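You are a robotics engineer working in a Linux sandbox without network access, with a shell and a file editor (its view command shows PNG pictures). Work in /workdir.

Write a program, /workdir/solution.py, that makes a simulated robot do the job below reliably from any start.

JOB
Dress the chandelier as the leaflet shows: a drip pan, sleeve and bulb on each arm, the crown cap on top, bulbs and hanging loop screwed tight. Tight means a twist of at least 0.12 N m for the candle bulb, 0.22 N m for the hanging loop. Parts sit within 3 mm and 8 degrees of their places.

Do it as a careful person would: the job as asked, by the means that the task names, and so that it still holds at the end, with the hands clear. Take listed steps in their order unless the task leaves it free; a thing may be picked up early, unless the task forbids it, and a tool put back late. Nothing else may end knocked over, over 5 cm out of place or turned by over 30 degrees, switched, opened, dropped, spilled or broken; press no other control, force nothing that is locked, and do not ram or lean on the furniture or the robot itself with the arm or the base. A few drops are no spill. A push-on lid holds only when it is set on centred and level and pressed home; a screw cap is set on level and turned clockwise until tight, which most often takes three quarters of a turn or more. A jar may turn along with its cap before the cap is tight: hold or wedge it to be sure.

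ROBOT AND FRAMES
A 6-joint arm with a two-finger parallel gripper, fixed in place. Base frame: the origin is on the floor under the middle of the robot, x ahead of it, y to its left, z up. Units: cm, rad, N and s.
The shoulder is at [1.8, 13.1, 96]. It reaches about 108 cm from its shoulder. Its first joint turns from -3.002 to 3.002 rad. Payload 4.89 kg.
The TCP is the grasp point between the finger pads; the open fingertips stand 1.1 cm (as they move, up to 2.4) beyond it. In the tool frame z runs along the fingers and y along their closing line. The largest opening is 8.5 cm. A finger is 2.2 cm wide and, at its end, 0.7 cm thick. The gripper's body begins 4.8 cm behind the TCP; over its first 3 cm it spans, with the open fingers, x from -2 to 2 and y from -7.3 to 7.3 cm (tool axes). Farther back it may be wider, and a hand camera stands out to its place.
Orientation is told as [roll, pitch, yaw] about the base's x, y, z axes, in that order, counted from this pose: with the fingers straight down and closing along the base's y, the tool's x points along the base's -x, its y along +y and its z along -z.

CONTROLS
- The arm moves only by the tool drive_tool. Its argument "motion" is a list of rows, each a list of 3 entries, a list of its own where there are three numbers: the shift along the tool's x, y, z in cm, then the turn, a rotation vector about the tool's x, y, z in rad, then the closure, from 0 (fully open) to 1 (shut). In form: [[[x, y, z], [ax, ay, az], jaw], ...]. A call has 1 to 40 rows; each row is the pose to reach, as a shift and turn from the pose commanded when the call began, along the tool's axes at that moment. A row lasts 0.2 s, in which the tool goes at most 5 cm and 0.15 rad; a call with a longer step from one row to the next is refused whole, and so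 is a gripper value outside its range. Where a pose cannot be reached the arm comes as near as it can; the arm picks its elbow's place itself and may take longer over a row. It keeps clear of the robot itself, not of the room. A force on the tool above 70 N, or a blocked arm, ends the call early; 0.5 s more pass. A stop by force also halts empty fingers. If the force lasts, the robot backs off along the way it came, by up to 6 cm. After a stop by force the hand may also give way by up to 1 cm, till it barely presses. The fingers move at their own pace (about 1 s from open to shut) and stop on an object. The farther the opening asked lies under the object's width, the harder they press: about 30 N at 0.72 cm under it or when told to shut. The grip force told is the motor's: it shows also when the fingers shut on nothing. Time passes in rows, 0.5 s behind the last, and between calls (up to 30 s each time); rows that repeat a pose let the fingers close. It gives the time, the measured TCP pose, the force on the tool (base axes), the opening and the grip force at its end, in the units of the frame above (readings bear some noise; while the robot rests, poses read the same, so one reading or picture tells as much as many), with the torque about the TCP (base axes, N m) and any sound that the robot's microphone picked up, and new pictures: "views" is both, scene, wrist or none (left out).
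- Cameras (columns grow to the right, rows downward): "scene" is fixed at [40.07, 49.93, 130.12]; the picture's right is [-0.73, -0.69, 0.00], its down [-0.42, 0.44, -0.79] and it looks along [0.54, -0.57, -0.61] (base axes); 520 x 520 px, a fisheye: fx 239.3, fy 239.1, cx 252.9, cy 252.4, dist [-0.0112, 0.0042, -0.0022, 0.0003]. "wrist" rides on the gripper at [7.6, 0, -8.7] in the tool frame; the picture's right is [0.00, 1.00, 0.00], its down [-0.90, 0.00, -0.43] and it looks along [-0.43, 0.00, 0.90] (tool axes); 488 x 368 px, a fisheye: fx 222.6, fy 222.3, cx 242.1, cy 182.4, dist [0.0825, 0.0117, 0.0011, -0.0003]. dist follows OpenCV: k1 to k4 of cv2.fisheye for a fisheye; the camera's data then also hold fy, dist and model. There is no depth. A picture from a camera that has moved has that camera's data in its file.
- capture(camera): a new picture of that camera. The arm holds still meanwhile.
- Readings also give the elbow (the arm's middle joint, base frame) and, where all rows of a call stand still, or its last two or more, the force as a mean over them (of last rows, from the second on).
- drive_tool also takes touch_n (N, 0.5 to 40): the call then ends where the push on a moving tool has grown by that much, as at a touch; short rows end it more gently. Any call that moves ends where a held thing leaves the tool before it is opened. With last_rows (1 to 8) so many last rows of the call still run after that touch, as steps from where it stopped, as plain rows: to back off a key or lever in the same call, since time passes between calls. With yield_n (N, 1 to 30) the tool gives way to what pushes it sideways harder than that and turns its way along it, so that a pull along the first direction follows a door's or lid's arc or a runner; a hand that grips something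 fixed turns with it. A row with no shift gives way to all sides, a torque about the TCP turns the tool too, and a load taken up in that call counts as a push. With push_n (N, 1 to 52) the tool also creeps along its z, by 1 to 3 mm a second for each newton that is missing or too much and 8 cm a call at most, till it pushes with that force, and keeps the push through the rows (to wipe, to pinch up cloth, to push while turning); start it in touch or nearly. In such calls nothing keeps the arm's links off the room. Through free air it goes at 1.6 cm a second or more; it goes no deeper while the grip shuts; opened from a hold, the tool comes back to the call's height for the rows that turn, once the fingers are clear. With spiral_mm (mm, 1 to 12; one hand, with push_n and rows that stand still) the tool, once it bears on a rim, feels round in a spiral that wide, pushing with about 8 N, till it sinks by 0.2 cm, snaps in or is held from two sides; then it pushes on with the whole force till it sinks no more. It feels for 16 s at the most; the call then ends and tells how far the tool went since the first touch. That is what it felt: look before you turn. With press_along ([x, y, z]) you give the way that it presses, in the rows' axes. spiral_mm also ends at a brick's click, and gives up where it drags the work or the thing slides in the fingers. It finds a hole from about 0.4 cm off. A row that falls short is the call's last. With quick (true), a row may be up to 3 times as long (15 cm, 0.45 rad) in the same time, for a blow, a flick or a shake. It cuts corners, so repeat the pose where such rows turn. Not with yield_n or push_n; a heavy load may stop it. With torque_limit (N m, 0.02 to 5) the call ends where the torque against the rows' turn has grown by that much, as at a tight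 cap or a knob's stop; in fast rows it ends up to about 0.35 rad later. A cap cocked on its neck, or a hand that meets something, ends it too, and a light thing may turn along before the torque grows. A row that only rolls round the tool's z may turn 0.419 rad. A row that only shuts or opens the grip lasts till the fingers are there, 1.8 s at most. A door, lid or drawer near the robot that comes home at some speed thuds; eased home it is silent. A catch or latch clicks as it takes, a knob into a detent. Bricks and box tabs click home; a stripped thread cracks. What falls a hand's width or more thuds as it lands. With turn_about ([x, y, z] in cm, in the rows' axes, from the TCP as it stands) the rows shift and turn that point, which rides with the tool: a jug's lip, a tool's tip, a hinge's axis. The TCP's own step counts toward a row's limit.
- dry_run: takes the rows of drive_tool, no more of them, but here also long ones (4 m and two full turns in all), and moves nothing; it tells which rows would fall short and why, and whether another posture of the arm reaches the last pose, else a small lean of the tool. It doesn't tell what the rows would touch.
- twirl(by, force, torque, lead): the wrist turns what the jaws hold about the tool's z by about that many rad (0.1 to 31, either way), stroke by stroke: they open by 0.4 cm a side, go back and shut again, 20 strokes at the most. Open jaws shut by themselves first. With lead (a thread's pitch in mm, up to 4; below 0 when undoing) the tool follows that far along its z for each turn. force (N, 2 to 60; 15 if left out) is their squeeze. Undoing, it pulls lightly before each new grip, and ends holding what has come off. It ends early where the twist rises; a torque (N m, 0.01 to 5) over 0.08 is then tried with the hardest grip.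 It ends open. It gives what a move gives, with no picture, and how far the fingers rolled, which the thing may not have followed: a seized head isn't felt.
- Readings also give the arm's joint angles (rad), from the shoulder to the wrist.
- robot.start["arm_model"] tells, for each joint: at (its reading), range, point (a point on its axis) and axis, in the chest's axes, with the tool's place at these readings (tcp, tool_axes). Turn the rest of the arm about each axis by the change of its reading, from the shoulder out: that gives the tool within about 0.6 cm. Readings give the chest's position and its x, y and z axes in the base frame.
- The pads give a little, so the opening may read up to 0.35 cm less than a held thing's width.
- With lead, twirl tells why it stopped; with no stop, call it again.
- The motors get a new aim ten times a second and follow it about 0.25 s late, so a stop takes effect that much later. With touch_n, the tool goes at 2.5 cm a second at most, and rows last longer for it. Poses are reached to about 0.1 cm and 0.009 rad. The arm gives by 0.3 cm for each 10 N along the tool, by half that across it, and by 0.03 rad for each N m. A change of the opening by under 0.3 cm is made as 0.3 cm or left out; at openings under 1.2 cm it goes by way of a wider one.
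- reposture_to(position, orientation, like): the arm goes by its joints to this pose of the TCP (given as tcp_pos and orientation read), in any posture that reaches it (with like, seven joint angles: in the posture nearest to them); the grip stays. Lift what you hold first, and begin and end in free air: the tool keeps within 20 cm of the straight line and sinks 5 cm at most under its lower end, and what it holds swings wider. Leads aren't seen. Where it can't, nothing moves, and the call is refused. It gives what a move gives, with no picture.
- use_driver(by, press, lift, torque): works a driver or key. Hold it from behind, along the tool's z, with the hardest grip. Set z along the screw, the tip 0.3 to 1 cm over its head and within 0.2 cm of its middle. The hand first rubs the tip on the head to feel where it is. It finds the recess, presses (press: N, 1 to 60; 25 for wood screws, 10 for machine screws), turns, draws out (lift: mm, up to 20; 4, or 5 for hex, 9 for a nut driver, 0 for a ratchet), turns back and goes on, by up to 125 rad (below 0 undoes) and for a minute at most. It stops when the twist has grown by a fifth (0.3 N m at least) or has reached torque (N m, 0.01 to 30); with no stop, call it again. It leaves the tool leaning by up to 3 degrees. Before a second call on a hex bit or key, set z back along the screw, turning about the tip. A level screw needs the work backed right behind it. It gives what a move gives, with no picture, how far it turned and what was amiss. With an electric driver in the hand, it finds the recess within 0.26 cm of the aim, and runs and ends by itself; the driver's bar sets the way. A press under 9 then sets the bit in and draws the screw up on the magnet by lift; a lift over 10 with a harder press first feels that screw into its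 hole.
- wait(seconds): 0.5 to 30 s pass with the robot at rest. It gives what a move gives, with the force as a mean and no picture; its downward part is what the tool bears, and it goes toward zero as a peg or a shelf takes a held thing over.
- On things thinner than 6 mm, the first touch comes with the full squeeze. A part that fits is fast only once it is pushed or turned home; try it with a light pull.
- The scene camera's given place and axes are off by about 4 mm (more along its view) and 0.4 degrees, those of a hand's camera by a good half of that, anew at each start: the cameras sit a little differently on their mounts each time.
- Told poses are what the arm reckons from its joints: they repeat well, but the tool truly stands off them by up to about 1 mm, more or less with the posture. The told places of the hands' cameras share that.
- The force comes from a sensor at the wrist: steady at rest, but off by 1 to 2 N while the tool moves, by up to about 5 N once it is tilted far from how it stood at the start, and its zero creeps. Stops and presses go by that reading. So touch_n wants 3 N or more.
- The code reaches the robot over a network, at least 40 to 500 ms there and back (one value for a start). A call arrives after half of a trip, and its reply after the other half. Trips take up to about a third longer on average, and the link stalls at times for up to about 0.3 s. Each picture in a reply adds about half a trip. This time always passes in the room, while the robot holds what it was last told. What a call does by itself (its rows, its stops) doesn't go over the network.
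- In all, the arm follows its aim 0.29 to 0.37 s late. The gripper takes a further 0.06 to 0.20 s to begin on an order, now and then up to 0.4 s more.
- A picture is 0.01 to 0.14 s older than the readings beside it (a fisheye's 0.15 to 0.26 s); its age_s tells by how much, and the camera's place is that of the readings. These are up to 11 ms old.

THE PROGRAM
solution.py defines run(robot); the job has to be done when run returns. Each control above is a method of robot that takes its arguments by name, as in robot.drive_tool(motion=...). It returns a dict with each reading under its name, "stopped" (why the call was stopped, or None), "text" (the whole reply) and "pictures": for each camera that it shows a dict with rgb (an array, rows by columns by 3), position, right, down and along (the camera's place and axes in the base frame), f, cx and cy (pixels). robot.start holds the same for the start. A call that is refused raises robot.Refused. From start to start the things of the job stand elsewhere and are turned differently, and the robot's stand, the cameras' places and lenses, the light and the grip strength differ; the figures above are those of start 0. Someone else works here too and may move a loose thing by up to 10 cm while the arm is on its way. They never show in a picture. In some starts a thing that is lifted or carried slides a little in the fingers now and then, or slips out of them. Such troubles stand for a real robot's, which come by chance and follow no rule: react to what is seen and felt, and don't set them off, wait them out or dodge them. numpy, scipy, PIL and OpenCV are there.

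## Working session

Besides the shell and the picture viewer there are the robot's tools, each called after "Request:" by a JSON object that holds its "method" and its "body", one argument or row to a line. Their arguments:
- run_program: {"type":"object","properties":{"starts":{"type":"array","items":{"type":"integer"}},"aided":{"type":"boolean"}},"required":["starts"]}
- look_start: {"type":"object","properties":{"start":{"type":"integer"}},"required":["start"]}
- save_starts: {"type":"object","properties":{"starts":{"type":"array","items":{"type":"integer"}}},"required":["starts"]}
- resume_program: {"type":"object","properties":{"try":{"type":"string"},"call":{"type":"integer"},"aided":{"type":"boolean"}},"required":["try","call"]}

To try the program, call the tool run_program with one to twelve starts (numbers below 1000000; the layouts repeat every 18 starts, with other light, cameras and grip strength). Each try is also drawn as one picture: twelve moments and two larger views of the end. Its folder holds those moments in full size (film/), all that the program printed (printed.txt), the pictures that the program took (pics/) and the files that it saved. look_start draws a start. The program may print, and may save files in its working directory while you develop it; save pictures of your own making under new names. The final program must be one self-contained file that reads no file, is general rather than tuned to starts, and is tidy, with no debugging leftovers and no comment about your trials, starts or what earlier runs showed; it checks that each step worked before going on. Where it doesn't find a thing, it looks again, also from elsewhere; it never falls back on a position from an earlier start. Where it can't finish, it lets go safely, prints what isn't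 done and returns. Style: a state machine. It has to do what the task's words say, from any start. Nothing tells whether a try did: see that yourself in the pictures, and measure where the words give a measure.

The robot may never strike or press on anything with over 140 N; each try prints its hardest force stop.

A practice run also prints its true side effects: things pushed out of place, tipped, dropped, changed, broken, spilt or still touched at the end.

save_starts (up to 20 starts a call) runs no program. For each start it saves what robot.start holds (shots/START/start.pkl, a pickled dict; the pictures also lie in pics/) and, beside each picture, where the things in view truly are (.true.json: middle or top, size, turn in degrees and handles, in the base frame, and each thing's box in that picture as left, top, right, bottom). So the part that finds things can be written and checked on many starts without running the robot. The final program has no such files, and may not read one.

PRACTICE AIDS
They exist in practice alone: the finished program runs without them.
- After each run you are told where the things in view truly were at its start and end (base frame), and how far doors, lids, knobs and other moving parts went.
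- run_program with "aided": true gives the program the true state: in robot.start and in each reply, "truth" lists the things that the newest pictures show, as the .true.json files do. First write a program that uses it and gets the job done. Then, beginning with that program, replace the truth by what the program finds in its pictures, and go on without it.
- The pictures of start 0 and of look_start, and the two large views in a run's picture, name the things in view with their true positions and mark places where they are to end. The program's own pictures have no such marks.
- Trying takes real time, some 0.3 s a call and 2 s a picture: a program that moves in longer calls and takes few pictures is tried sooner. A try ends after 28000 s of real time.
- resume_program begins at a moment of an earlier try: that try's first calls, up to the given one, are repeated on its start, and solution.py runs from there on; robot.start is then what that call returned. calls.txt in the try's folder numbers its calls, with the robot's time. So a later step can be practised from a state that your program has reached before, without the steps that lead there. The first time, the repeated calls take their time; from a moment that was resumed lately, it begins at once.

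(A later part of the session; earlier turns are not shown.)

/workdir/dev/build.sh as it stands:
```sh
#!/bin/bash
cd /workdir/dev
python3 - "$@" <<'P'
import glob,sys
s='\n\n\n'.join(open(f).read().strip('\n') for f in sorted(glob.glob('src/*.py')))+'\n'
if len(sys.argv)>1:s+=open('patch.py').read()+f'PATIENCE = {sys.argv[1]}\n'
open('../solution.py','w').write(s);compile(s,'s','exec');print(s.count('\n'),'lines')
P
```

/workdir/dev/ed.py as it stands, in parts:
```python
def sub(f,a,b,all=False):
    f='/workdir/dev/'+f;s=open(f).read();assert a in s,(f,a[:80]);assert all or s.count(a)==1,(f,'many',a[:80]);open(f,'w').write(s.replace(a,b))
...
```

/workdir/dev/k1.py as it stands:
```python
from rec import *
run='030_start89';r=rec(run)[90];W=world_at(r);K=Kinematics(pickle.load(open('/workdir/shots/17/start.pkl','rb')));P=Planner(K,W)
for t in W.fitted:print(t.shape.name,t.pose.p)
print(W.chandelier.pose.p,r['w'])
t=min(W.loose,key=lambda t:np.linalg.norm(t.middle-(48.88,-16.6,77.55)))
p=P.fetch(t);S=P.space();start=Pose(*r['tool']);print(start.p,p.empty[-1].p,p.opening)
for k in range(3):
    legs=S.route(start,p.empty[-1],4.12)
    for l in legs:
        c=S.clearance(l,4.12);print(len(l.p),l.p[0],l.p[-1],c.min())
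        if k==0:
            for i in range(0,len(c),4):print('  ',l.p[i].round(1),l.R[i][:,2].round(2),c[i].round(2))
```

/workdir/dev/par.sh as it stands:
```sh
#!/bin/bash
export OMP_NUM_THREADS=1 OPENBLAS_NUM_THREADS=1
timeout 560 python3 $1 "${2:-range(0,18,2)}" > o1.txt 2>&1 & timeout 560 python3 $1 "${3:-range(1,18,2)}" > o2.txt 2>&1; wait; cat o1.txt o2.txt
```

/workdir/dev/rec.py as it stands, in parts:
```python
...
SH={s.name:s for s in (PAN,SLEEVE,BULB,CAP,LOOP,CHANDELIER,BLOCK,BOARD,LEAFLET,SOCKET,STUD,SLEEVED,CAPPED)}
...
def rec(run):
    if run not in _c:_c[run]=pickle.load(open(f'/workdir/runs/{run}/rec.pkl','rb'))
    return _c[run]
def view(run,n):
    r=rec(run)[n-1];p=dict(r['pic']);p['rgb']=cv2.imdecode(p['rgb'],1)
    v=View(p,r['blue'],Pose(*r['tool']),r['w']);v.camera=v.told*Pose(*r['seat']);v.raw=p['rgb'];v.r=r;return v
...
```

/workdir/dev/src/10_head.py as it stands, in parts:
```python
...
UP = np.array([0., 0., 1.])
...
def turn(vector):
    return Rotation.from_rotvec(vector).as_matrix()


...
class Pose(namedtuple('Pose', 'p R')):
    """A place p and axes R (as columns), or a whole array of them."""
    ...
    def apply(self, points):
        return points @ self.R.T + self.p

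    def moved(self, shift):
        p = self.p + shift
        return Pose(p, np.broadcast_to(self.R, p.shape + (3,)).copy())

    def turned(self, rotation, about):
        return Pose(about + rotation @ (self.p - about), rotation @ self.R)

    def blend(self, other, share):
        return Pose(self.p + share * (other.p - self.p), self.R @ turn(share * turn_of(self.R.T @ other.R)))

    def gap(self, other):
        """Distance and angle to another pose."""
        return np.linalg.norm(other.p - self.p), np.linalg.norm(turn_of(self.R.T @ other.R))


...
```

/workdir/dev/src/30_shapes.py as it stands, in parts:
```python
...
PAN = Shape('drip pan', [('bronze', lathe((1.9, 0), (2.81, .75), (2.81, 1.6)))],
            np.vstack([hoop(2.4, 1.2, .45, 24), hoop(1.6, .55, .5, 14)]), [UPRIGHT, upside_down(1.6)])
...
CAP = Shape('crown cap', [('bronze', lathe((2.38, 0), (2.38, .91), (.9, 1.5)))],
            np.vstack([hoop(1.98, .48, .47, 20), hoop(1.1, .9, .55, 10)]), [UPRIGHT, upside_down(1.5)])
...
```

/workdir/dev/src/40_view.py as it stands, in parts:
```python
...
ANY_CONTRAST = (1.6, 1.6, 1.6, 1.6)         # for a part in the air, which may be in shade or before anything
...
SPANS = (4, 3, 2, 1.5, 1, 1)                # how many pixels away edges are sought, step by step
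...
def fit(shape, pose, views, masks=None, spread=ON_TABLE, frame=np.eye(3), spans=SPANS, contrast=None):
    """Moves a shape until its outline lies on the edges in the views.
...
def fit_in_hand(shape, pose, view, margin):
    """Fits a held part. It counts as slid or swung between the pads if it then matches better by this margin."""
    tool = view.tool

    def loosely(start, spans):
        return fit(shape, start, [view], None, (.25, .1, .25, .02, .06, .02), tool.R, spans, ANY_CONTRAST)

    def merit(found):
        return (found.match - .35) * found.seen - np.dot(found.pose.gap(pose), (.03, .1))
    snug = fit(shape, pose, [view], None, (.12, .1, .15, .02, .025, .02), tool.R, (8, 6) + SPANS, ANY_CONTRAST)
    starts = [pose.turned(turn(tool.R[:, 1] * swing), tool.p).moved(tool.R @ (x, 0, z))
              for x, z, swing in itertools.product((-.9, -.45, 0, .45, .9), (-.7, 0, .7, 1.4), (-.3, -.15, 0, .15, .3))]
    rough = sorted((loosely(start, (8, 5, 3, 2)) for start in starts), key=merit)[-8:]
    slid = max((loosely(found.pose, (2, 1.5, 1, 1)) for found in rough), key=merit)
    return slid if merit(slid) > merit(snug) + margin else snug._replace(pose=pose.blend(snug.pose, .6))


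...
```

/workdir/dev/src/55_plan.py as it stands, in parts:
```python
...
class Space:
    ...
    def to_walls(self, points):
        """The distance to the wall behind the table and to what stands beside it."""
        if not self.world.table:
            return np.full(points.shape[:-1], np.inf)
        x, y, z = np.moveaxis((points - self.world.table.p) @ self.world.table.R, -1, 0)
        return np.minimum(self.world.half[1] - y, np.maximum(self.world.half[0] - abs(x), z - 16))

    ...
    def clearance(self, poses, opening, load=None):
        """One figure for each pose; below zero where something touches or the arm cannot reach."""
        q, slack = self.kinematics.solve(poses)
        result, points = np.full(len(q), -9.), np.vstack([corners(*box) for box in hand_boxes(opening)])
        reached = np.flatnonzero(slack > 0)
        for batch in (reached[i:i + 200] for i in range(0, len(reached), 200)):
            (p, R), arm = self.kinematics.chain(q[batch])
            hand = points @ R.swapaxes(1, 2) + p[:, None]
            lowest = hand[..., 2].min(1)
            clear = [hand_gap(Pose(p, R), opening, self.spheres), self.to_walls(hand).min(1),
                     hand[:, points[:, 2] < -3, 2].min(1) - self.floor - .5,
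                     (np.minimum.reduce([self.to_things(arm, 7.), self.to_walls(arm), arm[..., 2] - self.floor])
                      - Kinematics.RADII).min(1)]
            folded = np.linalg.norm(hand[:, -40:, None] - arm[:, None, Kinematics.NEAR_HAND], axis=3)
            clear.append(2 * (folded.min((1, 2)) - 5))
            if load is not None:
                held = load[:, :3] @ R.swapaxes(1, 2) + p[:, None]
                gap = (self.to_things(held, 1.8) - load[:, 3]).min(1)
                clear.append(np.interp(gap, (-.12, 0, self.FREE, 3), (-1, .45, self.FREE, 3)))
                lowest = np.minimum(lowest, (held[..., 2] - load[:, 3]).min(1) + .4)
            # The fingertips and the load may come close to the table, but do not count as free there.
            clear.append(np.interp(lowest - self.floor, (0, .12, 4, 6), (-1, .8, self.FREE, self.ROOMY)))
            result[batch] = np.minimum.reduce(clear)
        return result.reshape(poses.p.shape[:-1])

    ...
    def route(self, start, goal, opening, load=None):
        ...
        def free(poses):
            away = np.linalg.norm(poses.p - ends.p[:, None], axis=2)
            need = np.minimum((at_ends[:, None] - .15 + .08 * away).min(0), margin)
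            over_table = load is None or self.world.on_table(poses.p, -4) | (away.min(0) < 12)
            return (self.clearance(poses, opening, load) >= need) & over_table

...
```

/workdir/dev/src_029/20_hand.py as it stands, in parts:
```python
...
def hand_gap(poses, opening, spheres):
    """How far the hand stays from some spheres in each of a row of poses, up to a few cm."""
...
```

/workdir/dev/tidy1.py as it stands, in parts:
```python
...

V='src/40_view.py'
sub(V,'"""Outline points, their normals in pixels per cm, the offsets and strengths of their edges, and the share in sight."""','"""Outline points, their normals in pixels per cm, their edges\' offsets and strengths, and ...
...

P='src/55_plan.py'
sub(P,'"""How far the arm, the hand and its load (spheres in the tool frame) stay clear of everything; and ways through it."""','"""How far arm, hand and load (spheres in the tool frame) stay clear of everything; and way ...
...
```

View /workdir/dev/m.png

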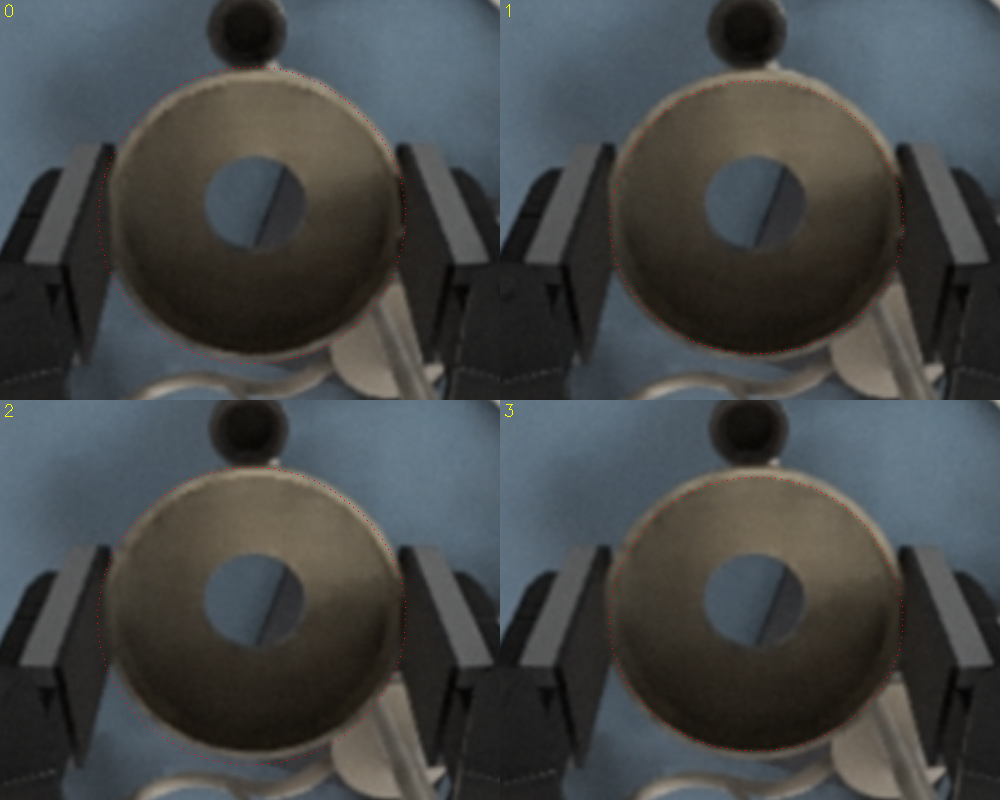

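```bash
cd /workdir/dev; cat > k3.py <<'EOF'
import re,glob,numpy as np,collections
n=collections.Counter()
for f in sorted(glob.glob('../runs/02[3-6]*/log.txt')+glob.glob('../runs/03*/log.txt')):
    for l in open(f):
        m=re.match(r'\s+hand pic(\d+) \w+ (\w+) match ([\d.]+) seen ([\d.]+) at \[.*?\] moved \[(.*?)\] \[(.*?)\] T.* d=\[(.*?)\]',l)
        if not m:continue
        v=lambda s:np.array(s.split(),float);mv,ro,d=v(m[5]),v(m[6]),v(m[7]);n[m[2]]+=1
        if np.linalg.norm(mv)>.3 or np.linalg.norm(ro)>3 or np.linalg.norm(d)>.35:print(f[8:-8],m[1],m[2],m[3],m[4],'moved',mv,ro,'d',d)
print(n)
EOF
python3 k3.py | cut -c1-150
```

```text
024_start0 83 sleeve 0.90 0.60 moved [ 0.01 -0.37 -0.13] [-2.1  0.1  0. ] d [-0.04  0.17  0.1 ]
024_start10 41 sleeve 0.67 0.62 moved [0.35 0.3  0.61] [-4.9  1.3  0.1] d [ 15.25 -11.76  -9.82]
024_start10 42 sleeve 0.85 0.65 moved [-0.08 -0.24 -0.54] [ 1.9 -1.3 -0.1] d [ 15.81 -10.8   -8.63]
024_start10 46 sleeve 0.82 0.66 moved [ 0.15 -0.03 -0.25] [-0.3  0.8 -0. ] d [31.14  0.96 -8.9 ]
024_start10 50 sleeve 0.79 0.42 moved [ 0.04 -0.04 -0.01] [-0.2 -0.1  0. ] d [13.09 10.53 -9.16]
024_start10 54 bulb 0.60 0.60 moved [ 0.24  0.41 -0.46] [ 1.8 -1.4 -0. ] d [ -5.51  12.61 -21.55]
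024_start10 55 bulb 0.65 0.62 moved [ 0.02 -0.01 -0.06] [-0.  0.  0.] d [ -5.3   12.93 -22.1 ]
024_start10 59 bulb 0.40 0.40 moved [ 0.02 -0.02 -0.01] [-0.1  0.   0. ] d [-27.08  11.12 -22.05]
024_start10 66 bulb 0.68 0.58 moved [0.14 0.01 0.1 ] [ 1.9 -0.1 -0. ] d [-13.75   3.84 -22.19]
024_start10 88 bulb 0.64 0.45 moved [ 0.01  0.07 -0.02] [0.1 0.1 0. ] d [ -9.43   8.83 -22.1 ]
024_start10 95 bulb 0.59 0.39 moved [-0.02  0.02 -0.  ] [0.1 0.  0. ] d [-13.    25.05 -22.07]
024_start10 102 cap 0.80 0.69 moved [ 0.08 -0.07 -0.01] [ 0.4  0.7 -0. ] d [  3.33 -34.29 -28.46]
024_start10 106 loop 0.34 0.17 moved [-0.    0.01 -0.01] [ 0. -0. -0.] d [ -9.39 -14.69 -30.44]
025_start18 34 pan 0.84 0.81 moved [-0.14 -0.29 -0.48] [ 0.9 -6.5 -0.2] d [0.36 0.38 0.46]
025_start18 35 pan 0.90 0.80 moved [-0.05  0.    0.09] [-0.5  0.7 -0. ] d [0.14 0.52 0.33]
025_start18 36 pan 0.85 0.65 moved [0.06 0.15 0.66] [-20.    7.1   0.9] d [-0.04  0.04 -0.07]
025_start18 86 bulb 0.69 0.77 moved [-0.08  1.05 -0.07] [-7.9  4.2 -0.2] d [ 0.   -0.14  0.02]
025_start31 99 bulb 0.75 0.54 moved [-0.15  0.11 -0.49] [-0.3  0.8 -0. ] d [ 0.05 -0.26  0.18]
026_start50 49 pan 0.91 0.79 moved [ 0.08  0.12 -0.63] [-4.7 -2.  -0.1] d [-0.01 -0.34  0.66]
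026_start50 50 pan 0.77 0.80 moved [ 0.03 -0.06  0.02] [-0.1  0.2  0. ] d [ 0.26 -0.05  0.58]
030_start78 68 bulb 0.71 0.73 moved [-0.07  0.02 -0.57] [ 0.4  0.1 -0.1] d [ 0.04  0.11 -0.09]
030_start86 37 pan 0.90 0.72 moved [-0.11  0.06 -0.49] [-9.2 -3.7 -0. ] d [ 0.21 -0.14  0.53]
030_start86 41 pan 0.89 0.76 moved [-0.09  0.01 -0.58] [-8.9 -3.1 -0.1] d [ 0.16 -0.15  0.6 ]
030_start87 60 pan 0.72 0.74 moved [ 0.37  0.05 -0.73] [1.3 3.  0.1] d [-0.33 -0.08  0.53]
030_start87 61 pan 0.81 0.73 moved [0.05 0.04 0.05] [ 0.1 -0.1  0. ] d [ 0.29 -0.08  0.44]
Counter({'pan': 118, 'sleeve': 111, 'bulb': 111, 'cap': 26, 'loop': 25})
```

```bash
cd /workdir/dev; cat > k4.py <<'EOF'
from rec import *
def both(shape,pose,view):
    tool=view.tool
    def loosely(start, spans): return fit(shape, start, [view], None, (.25, .1, .25, .02, .06, .02), tool.R, spans, ANY_CONTRAST)
    def merit(found): return (found.match - .35) * found.seen - np.dot(found.pose.gap(pose), (.03, .1))
    snug = fit(shape, pose, [view], None, (.12, .1, .15, .02, .025, .02), tool.R, (8, 6) + SPANS, ANY_CONTRAST)
    starts = [pose.turned(turn(tool.R[:, 1] * swing), tool.p).moved(tool.R @ (x, 0, z)) for x, z, swing in itertools.product((-.9, -.45, 0, .45, .9), (-.7, 0, .7, 1.4), (-.3, -.15, 0, .15, .3))]
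    rough = sorted((loosely(start, (8, 5, 3, 2)) for start in starts), key=merit)[-8:]
    slid = max((loosely(found.pose, (2, 1.5, 1, 1)) for found in rough), key=merit)
    return round(snug.match,2),round(slid.match,2),round(merit(slid)-merit(snug),3),np.round(slid.pose.gap(pose),2)
for run,n in [('025_start18',34),('025_start18',36),('026_start50',49),('030_start86',37),('030_start86',41),('030_start87',60),('025_start18',86),('025_start31',99),('030_start78',68)]:
    try:v=view(run,n)
    except Exception as e:print(run,'none');continue
    s,a,b=v.r['fits'][0];print(run,n,s,both(SH[s],Pose(*a),v))
EOF
python3 k4.py
```

```text
025_start18 34 drip pan (np.float64(0.72), np.float64(0.83), np.float64(0.082), array([0.46, 0.13]))
025_start18 36 drip pan (np.float64(0.55), np.float64(0.85), np.float64(0.121), array([0.59, 0.37]))
026_start50 49 drip pan (np.float64(0.63), np.float64(0.9), np.float64(0.197), array([0.83, 0.07]))
030_start86 37 drip pan (np.float64(0.68), np.float64(0.89), np.float64(0.136), array([0.5 , 0.18]))
030_start86 41 drip pan (np.float64(0.68), np.float64(0.89), np.float64(0.145), array([0.59, 0.17]))
030_start87 60 drip pan (np.float64(0.53), np.float64(0.72), np.float64(0.126), array([0.82, 0.06]))
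025_start18 86 candle bulb (np.float64(0.52), np.float64(0.7), np.float64(0.137), array([1.06, 0.16]))
025_start31 99 candle bulb (np.float64(0.43), np.float64(0.76), np.float64(0.17), array([0.52, 0.02]))
030_start78 68 candle bulb (np.float64(0.49), np.float64(0.71), np.float64(0.157), array([0.58, 0.01]))
```

```bash
cd /workdir/dev; cat > k5.py <<'EOF'
from rec import *
import re,glob,os,lib
name=eval(sys.argv[1])
def both(shape,pose,view,C,margin=.12):
    tool=view.tool
    def loosely(start, spans): return fit(shape, start, [view], None, (.25, .1, .25, .02, .06, .02), tool.R, spans, C)
    def merit(found): return (found.match - .35) * found.seen - np.dot(found.pose.gap(pose), (.03, .1))
    snug = fit(shape, pose, [view], None, (.12, .1, .15, .02, .025, .02), tool.R, (8, 6) + SPANS, C)
    starts = [pose.turned(turn(tool.R[:, 1] * swing), tool.p).moved(tool.R @ (x, 0, z)) for x, z, swing in itertools.product((-.9, 0, .9), (-.7, 0, .7), (-.3, 0, .3))]
    rough = sorted((loosely(start, (8, 5, 3, 2)) for start in starts), key=merit)[-8:]
    slid = max((loosely(found.pose, (2, 1.5, 1, 1)) for found in rough), key=merit)
    return merit(slid)-merit(snug),slid.pose,pose.blend(snug.pose,.6),snug.match
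out=[];Cs=[ANY_CONTRAST,None,(.5,.5,1.6,1.2),(.3,.6,1.6,.6)]
for f in sorted(glob.glob('../runs/02[56]*/log.txt')+glob.glob('../runs/03*/log.txt')):
    run=f[8:-8]
    if not os.path.exists(f'../runs/{run}/rec.pkl'):continue
    for l in open(f):
        m=re.match(r'\s+hand pic(\d+) \w+ (\w+) match .* T\[(.*?)\] \S+ (\S+) d=',l)
        if not m or m[2]!=name:continue
        v=view(run,int(m[1]));s,a,b=v.r['fits'][0];T=np.array(eval(m[3]));mid=UP*{'pan':.8,'cap':.75}[name];row=[]
        for C in Cs:
            d,sl,sn,mm=both(SH[s],Pose(*a),v,C);row.append((d,np.linalg.norm(sl.apply(mid)-T),np.linalg.norm(sn.apply(mid)-T),mm))
        row=np.array(row);out.append(row)
        if row[:,0].max()>.05:print(run,m[1],' | '.join(' '.join(f'{x:.2f}' for x in r) for r in row))
    rec.__globals__['_c'].clear()
out=np.array(out);print(name,len(out));print('mean snug err',out[:,:,2].mean(0),'match mean',out[:,:,3].mean(0),'min',out[:,:,3].min(0))
EOF
./par.sh k5.py "'pan'" "'cap'"
```

```text
025_start18 34 0.08 0.68 0.14 0.72 | -0.01 0.22 0.15 0.73 | 0.01 0.71 0.15 0.75 | 0.00 0.21 0.15 0.72
025_start18 36 0.12 0.08 0.71 0.55 | 0.30 0.10 0.72 0.31 | 0.22 0.41 0.73 0.42 | 0.28 0.08 0.72 0.34
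025_start25 31 -0.01 0.30 0.16 0.93 | 0.02 0.25 0.10 0.85 | 0.06 0.29 0.10 0.82 | 0.01 0.11 0.10 0.86
025_start31 61 0.00 0.21 0.25 0.87 | -0.00 0.23 0.22 0.81 | 0.07 0.18 0.31 0.72 | -0.00 0.20 0.22 0.82
026_start47 37 0.01 0.30 0.10 0.87 | 0.03 0.46 0.09 0.75 | 0.05 0.29 0.07 0.77 | 0.05 0.45 0.07 0.73
026_start47 41 0.01 0.19 0.11 0.77 | 0.11 0.38 0.11 0.75 | 0.10 0.37 0.11 0.77 | 0.11 0.38 0.11 0.75
026_start47 45 0.10 0.69 0.10 0.66 | 0.04 0.15 0.13 0.71 | 0.04 0.15 0.13 0.72 | 0.05 0.38 0.13 0.71
026_start50 49 0.19 0.96 0.15 0.63 | 0.01 0.65 0.15 0.77 | 0.04 0.65 0.16 0.78 | 0.01 0.65 0.15 0.78
026_start51 47 0.06 0.23 0.10 0.81 | 0.03 0.26 0.09 0.77 | 0.04 0.27 0.09 0.81 | -0.00 0.16 0.09 0.77
026_start52 23 0.09 0.41 0.13 0.68 | 0.01 0.19 0.14 0.74 | 0.01 0.18 0.14 0.76 | 0.01 0.19 0.14 0.74
030_start77 53 0.05 0.17 0.11 0.77 | 0.01 0.14 0.09 0.73 | 0.01 0.15 0.09 0.81 | 0.01 0.14 0.09 0.74
030_start79 31 0.03 0.12 0.24 0.81 | -0.00 0.17 0.08 0.88 | 0.17 0.17 0.16 0.66 | 0.00 0.17 0.08 0.88
030_start84 35 0.02 0.37 0.19 0.87 | 0.07 0.25 0.14 0.76 | 0.08 0.25 0.14 0.76 | 0.07 0.25 0.14 0.76
030_start86 33 0.07 0.80 0.20 0.77 | 0.12 0.05 0.09 0.64 | 0.08 0.06 0.10 0.69 | 0.12 0.07 0.09 0.64
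030_start86 37 0.14 0.56 0.14 0.68 | 0.00 0.21 0.13 0.82 | 0.00 0.22 0.14 0.84 | 0.00 0.21 0.13 0.82
030_start86 41 0.14 0.64 0.09 0.68 | 0.01 0.21 0.10 0.84 | 0.02 0.24 0.11 0.85 | 0.01 0.21 0.10 0.84
030_start86 45 0.09 0.23 0.09 0.72 | 0.01 0.17 0.08 0.86 | 0.00 0.18 0.09 0.86 | 0.01 0.16 0.08 0.86
030_start87 60 0.13 0.63 0.20 0.53 | 0.08 0.26 0.16 0.64 | 0.09 0.26 0.17 0.64 | 0.08 0.25 0.17 0.63
030_start87 61 0.01 0.45 0.53 0.81 | 0.06 0.14 0.54 0.69 | 0.02 0.17 0.54 0.79 | 0.07 0.14 0.54 0.69
pan 86
mean snug err [0.153 0.137 0.143 0.137] match mean [0.854 0.809 0.841 0.81 ] min [0.53  0.309 0.419 0.338]
cap 19
mean snug err [0.088 0.086 0.087 0.086] match mean [0.888 0.781 0.846 0.787] min [0.798 0.537 0.7   0.563]
```

```bash
cd /workdir/dev; python3 - <<'EOF'
from ed import *
V='src/40_view.py';P='src/55_plan.py'
sub(V,"""    tool = view.tool

    def loosely(start, spans):
        return fit(shape, start, [view], None, (.25, .1, .25, .02, .06, .02), tool.R, spans, ANY_CONTRAST)
""","""    # Only its colour tells the outer edge of a bronze rim from the inner one.
    tool, contrast = view.tool, None if shape in (PAN, CAP) else ANY_CONTRAST

    def loosely(start, spans):
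        return fit(shape, start, [view], None, (.25, .1, .25, .02, .06, .02), tool.R, spans, contrast)
""")
sub(V,"tool.R, (8, 6) + SPANS, ANY_CONTRAST)","tool.R, (8, 6) + SPANS, contrast)")
sub(P,"reached = np.flatnonzero(slack > 0)","reached = np.flatnonzero(slack > -.04)")
sub(P,"clear = [hand_gap(Pose(p, R), opening, self.spheres), self.to_walls(hand).min(1),","clear = [.6 + 60 * slack[batch], hand_gap(Pose(p, R), opening, self.spheres), self.to_walls(hand).min(1),")
sub(P,"""            need = np.minimum((at_ends[:, None] - .15 + .08 * away).min(0), margin)
""","""            need = np.minimum((np.maximum(at_ends, 0)[:, None] - .15 + .08 * away).min(0), margin)
""")
sub(P,"return (self.clearance(poses, opening, load) >= need) & over_table","return (self.clearance(poses, opening, load) >= need) & over_table | (away[0] < 1)")
EOF
./build.sh; python3 lint.py; python3 k1.py | tail -8 | cut -c1-100; python3 k1.py | grep -v "^  " | tail; ./par.sh p4.py | cut -c1-330
```

```text
1744 lines
undefined set()
long []
   [ 50.4 -17.   93.8] [-0.17  0.   -0.98] 2.0
   [ 50.4 -17.   91.7] [-0.17  0.   -0.98] 2.0
   [ 50.3 -16.9  89.7] [-0.17  0.   -0.98] 2.0
   [ 50.1 -16.7  87.7] [-0.17  0.   -0.98] 2.0
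251 [ 49.81 -62.19  92.52] [ 49.88  -16.602 100.196] -0.3078009083566019
28 [ 49.88  -16.602 100.196] [ 49.88  -16.602  86.196] 2.0
251 [ 49.81 -62.19  92.52] [ 49.88  -16.602 100.196] -0.3078009083566019
28 [ 49.88  -16.602 100.196] [ 49.88  -16.602  86.196] 2.0
candle sleeve [ 64.628 -43.632  83.153]
candle sleeve [ 50.613 -57.617  83.153]
[ 50.628 -43.617  74.003] 4.12
[ 49.81 -62.19  92.52] [ 49.88  -16.602  86.196] 4.3
251 [ 49.81 -62.19  92.52] [ 49.88  -16.602 100.196] -0.3078009083566019
28 [ 49.88  -16.602 100.196] [ 49.88  -16.602  86.196] 2.0
251 [ 49.81 -62.19  92.52] [ 49.88  -16.602 100.196] -0.3078009083566019
28 [ 49.88  -16.602 100.196] [ 49.88  -16.602  86.196] 2.0
251 [ 49.81 -62.19  92.52] [ 49.88  -16.602 100.196] -0.3078009083566019
28 [ 49.88  -16.602 100.196] [ 49.88  -16.602  86.196] 2.0
0: p10/1.2 p0/0.6 p0/0.6 p0/0.6 s10/0.2 s10/0.2 s10/0.2 s10/0.2 [b[ 52. -18.] now 0.3,97/4.0 later 0.3,95/4.1] [b[77. -9.] now 0.3,90/1.2 later 3.2,120/1.6] [b[88.  2.] now 5.15,100/0.9 later 0.3,100/2.0] b40/0.4 c0/0.8 l80/1.7 12s
2: p0/1.3 [p[ 72. -14.] now 1.3,-48/4.5 later 1.3,-48/4.5] p0/0.6 p0/0.6 s10/0.2 s10/0.2 s50/1.2 s10/0.2 b50/0.4 [b[ 67. -29.] now 5.15,120/1.2 later 5.15,109/2.5] [b[ 57. -32.] now 0.3,100/1.3 later 3.2,120/2.7] b50/0.4 c0/0.8 l80/1.8 18s
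4: p0/0.6 p0/0.6 p0/0.6 p0/0.8 s10/0.2 s10/0.2 s40/0.3 s10/0.2 b50/0.4 b50/0.4 b84/3.8 [b[ 42. -37.] now 5.15,100/1.2 later 5.15,120/1.5] c0/0.8 [l[ 55. -42.] now 3.9,0/1.7 later 3.9,18/4.9] 12s
6: p0/0.6 p0/0.6 p10/1.2 p0/0.6 s10/0.2 s10/0.2 s10/0.2 s10/0.2 b77/2.6 b50/1.2 [b[ 52. -83.] now 7.2,123/5.1 later 7.2,117/4.9] b50/1.0 c25/3.1 [l[ 69. -63.] now 0.7,100/7.7 later NONE] 38s
8: p0/0.6 p-10/1.8 p0/0.6 [p[ 72. -24.] now 1.3,41/4.0 later 1.3,-48/4.4] s10/0.2 s10/0.2 s20/0.5 s10/0.2 b70/1.0 b50/0.4 b60/0.7 [b[ 58. -38.] now 0.3,100/2.1 later 3.2,130/2.5] c0/0.8 [l[ 67. -32.] now 3.9,-24/5.2 later 3.9,-19/5.3] 44s
10: p0/0.6 p0/0.6 p0/0.6 p0/0.6 s10/0.2 s40/0.8 s50/0.9 s10/0.2 b60/0.7 b70/3.3 b50/0.4 b-90/3.7 c0/0.8 l60/2.4 4s
12: p-10/1.2 p40/2.3 p10/1.2 [p[ 93. -58.] now NONE later NONE] s10/0.2 s10/0.2 s10/0.2 s10/0.5 b60/0.7 [b[ 70. -44.] now 5.15,75/2.3 later 5.15,75/4.2] [b[ 50. -63.] now 5.15,110/1.0 later 5.15,120/1.2] [b[ 40. -34.] now 0.3,90/1.2 later 0.3,90/1.2] c-4/2.6 l80/1.7 18s
14: p-20/1.6 p-10/1.2 p0/0.6 p-20/1.6 s40/0.3 [s[ 92. -19.] now 6.0,-2/7.2 later 6.0,-3/6.8] s40/0.3 s40/0.4 [b[ 76. -26.] now 7.2,39/4.5 later 0.3,70/4.9] b79/3.7 [b[ 78. -16.] now 0.3,60/5.7 later 0.3,60/5.7] b50/1.6 c-10/1.7 [l[ 86. -55.] now 0.7,120/0.9 later 0.7,120/0.9] 51s
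16: p0/0.6 p0/0.6 p30/2.0 p-30/2.1 s10/0.2 s10/0.2 s40/0.3 s10/0.2 b50/0.4 b40/2.4 b80/2.4 [b[ 65. -47.] now 5.15,110/1.0 later 5.15,99/2.8] c0/0.8 l90/2.1 10s
1: p0/0.6 p0/0.6 p0/0.6 p30/2.0 s40/0.3 s10/0.2 s10/0.2 s10/0.2 b60/0.7 [b[ 53. -25.] now 0.3,80/1.7 later 5.15,90/1.0] [b[ 66. -44.] now 5.15,90/2.8 later 0.3,134/2.7] b70/1.4 c0/0.8 [l[ 49. -40.] now 0.7,90/0.5 later 0.7,110/0.7] 13s
3: p0/0.6 p0/0.6 p-10/1.2 p10/1.2 s10/0.2 s50/1.0 s10/0.2 s10/0.2 b89/3.3 b80/2.8 [b[55. 10.] now 5.15,100/0.9 later 5.15,110/1.0] b60/1.3 c28/3.3 l90/2.1 8s
5: p-20/2.2 p0/0.6 p20/1.9 p0/0.6 s50/1.1 s10/0.2 s40/0.3 s20/0.3 b79/3.9 b50/0.4 b-50/1.6 [b[61.  4.] now 0.3,80/1.6 later 5.15,100/2.6] [c[82.  5.] now 0.9,40/2.5 later 0.9,40/2.5] l80/1.8 12s
7: p0/0.6 p0/0.6 p-30/2.0 p10/1.2 s10/0.2 s10/0.2 s40/0.3 s10/0.2 b50/0.4 b50/0.4 b71/3.2 [b[ 82. -50.] now 5.15,-87/2.3 later NONE] [c[ 72. -60.] now 0.7,0/2.0 later 0.9,47/8.2] l-80/3.5 21s
9: p0/0.6 p0/0.6 p0/0.6 p0/0.6 s10/0.2 s10/0.2 s10/0.2 s10/0.2 [b[50. 27.] now 5.15,100/0.9 later 5.15,110/1.0] [b[63. 58.] now 5.15,100/1.6 later 5.15,-117/4.2] b50/0.4 b70/1.0 c0/0.8 l68/2.4 9s
11: p0/0.6 p0/0.6 p0/0.6 p-10/1.8 s10/0.2 s10/0.2 s30/0.9 s10/0.3 b50/0.4 b80/1.9 b50/0.4 b59/2.4 c0/0.8 l90/2.5 8s
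13: p0/0.6 p0/0.6 p0/0.6 p0/0.6 s10/0.2 s40/0.3 s40/0.3 s10/0.4 b60/0.7 b80/1.7 [b[ 63. -11.] now 0.3,90/1.2 later 5.15,130/1.3] b40/0.4 c-15/2.1 [l[91. -5.] now 3.9,-10/2.6 later 3.9,-5/4.8] 16s
15: p-20/1.9 p0/0.6 p-10/1.6 p10/1.2 s10/0.2 s10/0.2 s10/0.2 s10/0.2 [b[ 67. -50.] now 0.3,113/4.1 later 0.3,76/3.1] b34/3.1 b72/3.0 [b[ 44. -78.] now 3.2,90/1.2 later 3.2,90/1.2] c-20/2.5 [l[ 48. -56.] now 0.3,144/7.4 later 0.3,135/8.2] 110s
17: p0/0.6 p0/0.6 p0/1.1 p0/0.6 s10/0.2 s10/0.2 s-60/1.7 s10/0.3 b50/0.4 b50/0.4 b70/1.0 [b[ 47. -62.] now 0.3,91/5.5 later 0.3,89/5.7] c0/0.8 l80/1.7 32s
```

```bash
cd /workdir/dev; ./build.sh 10
```

```text
1815 lines
```

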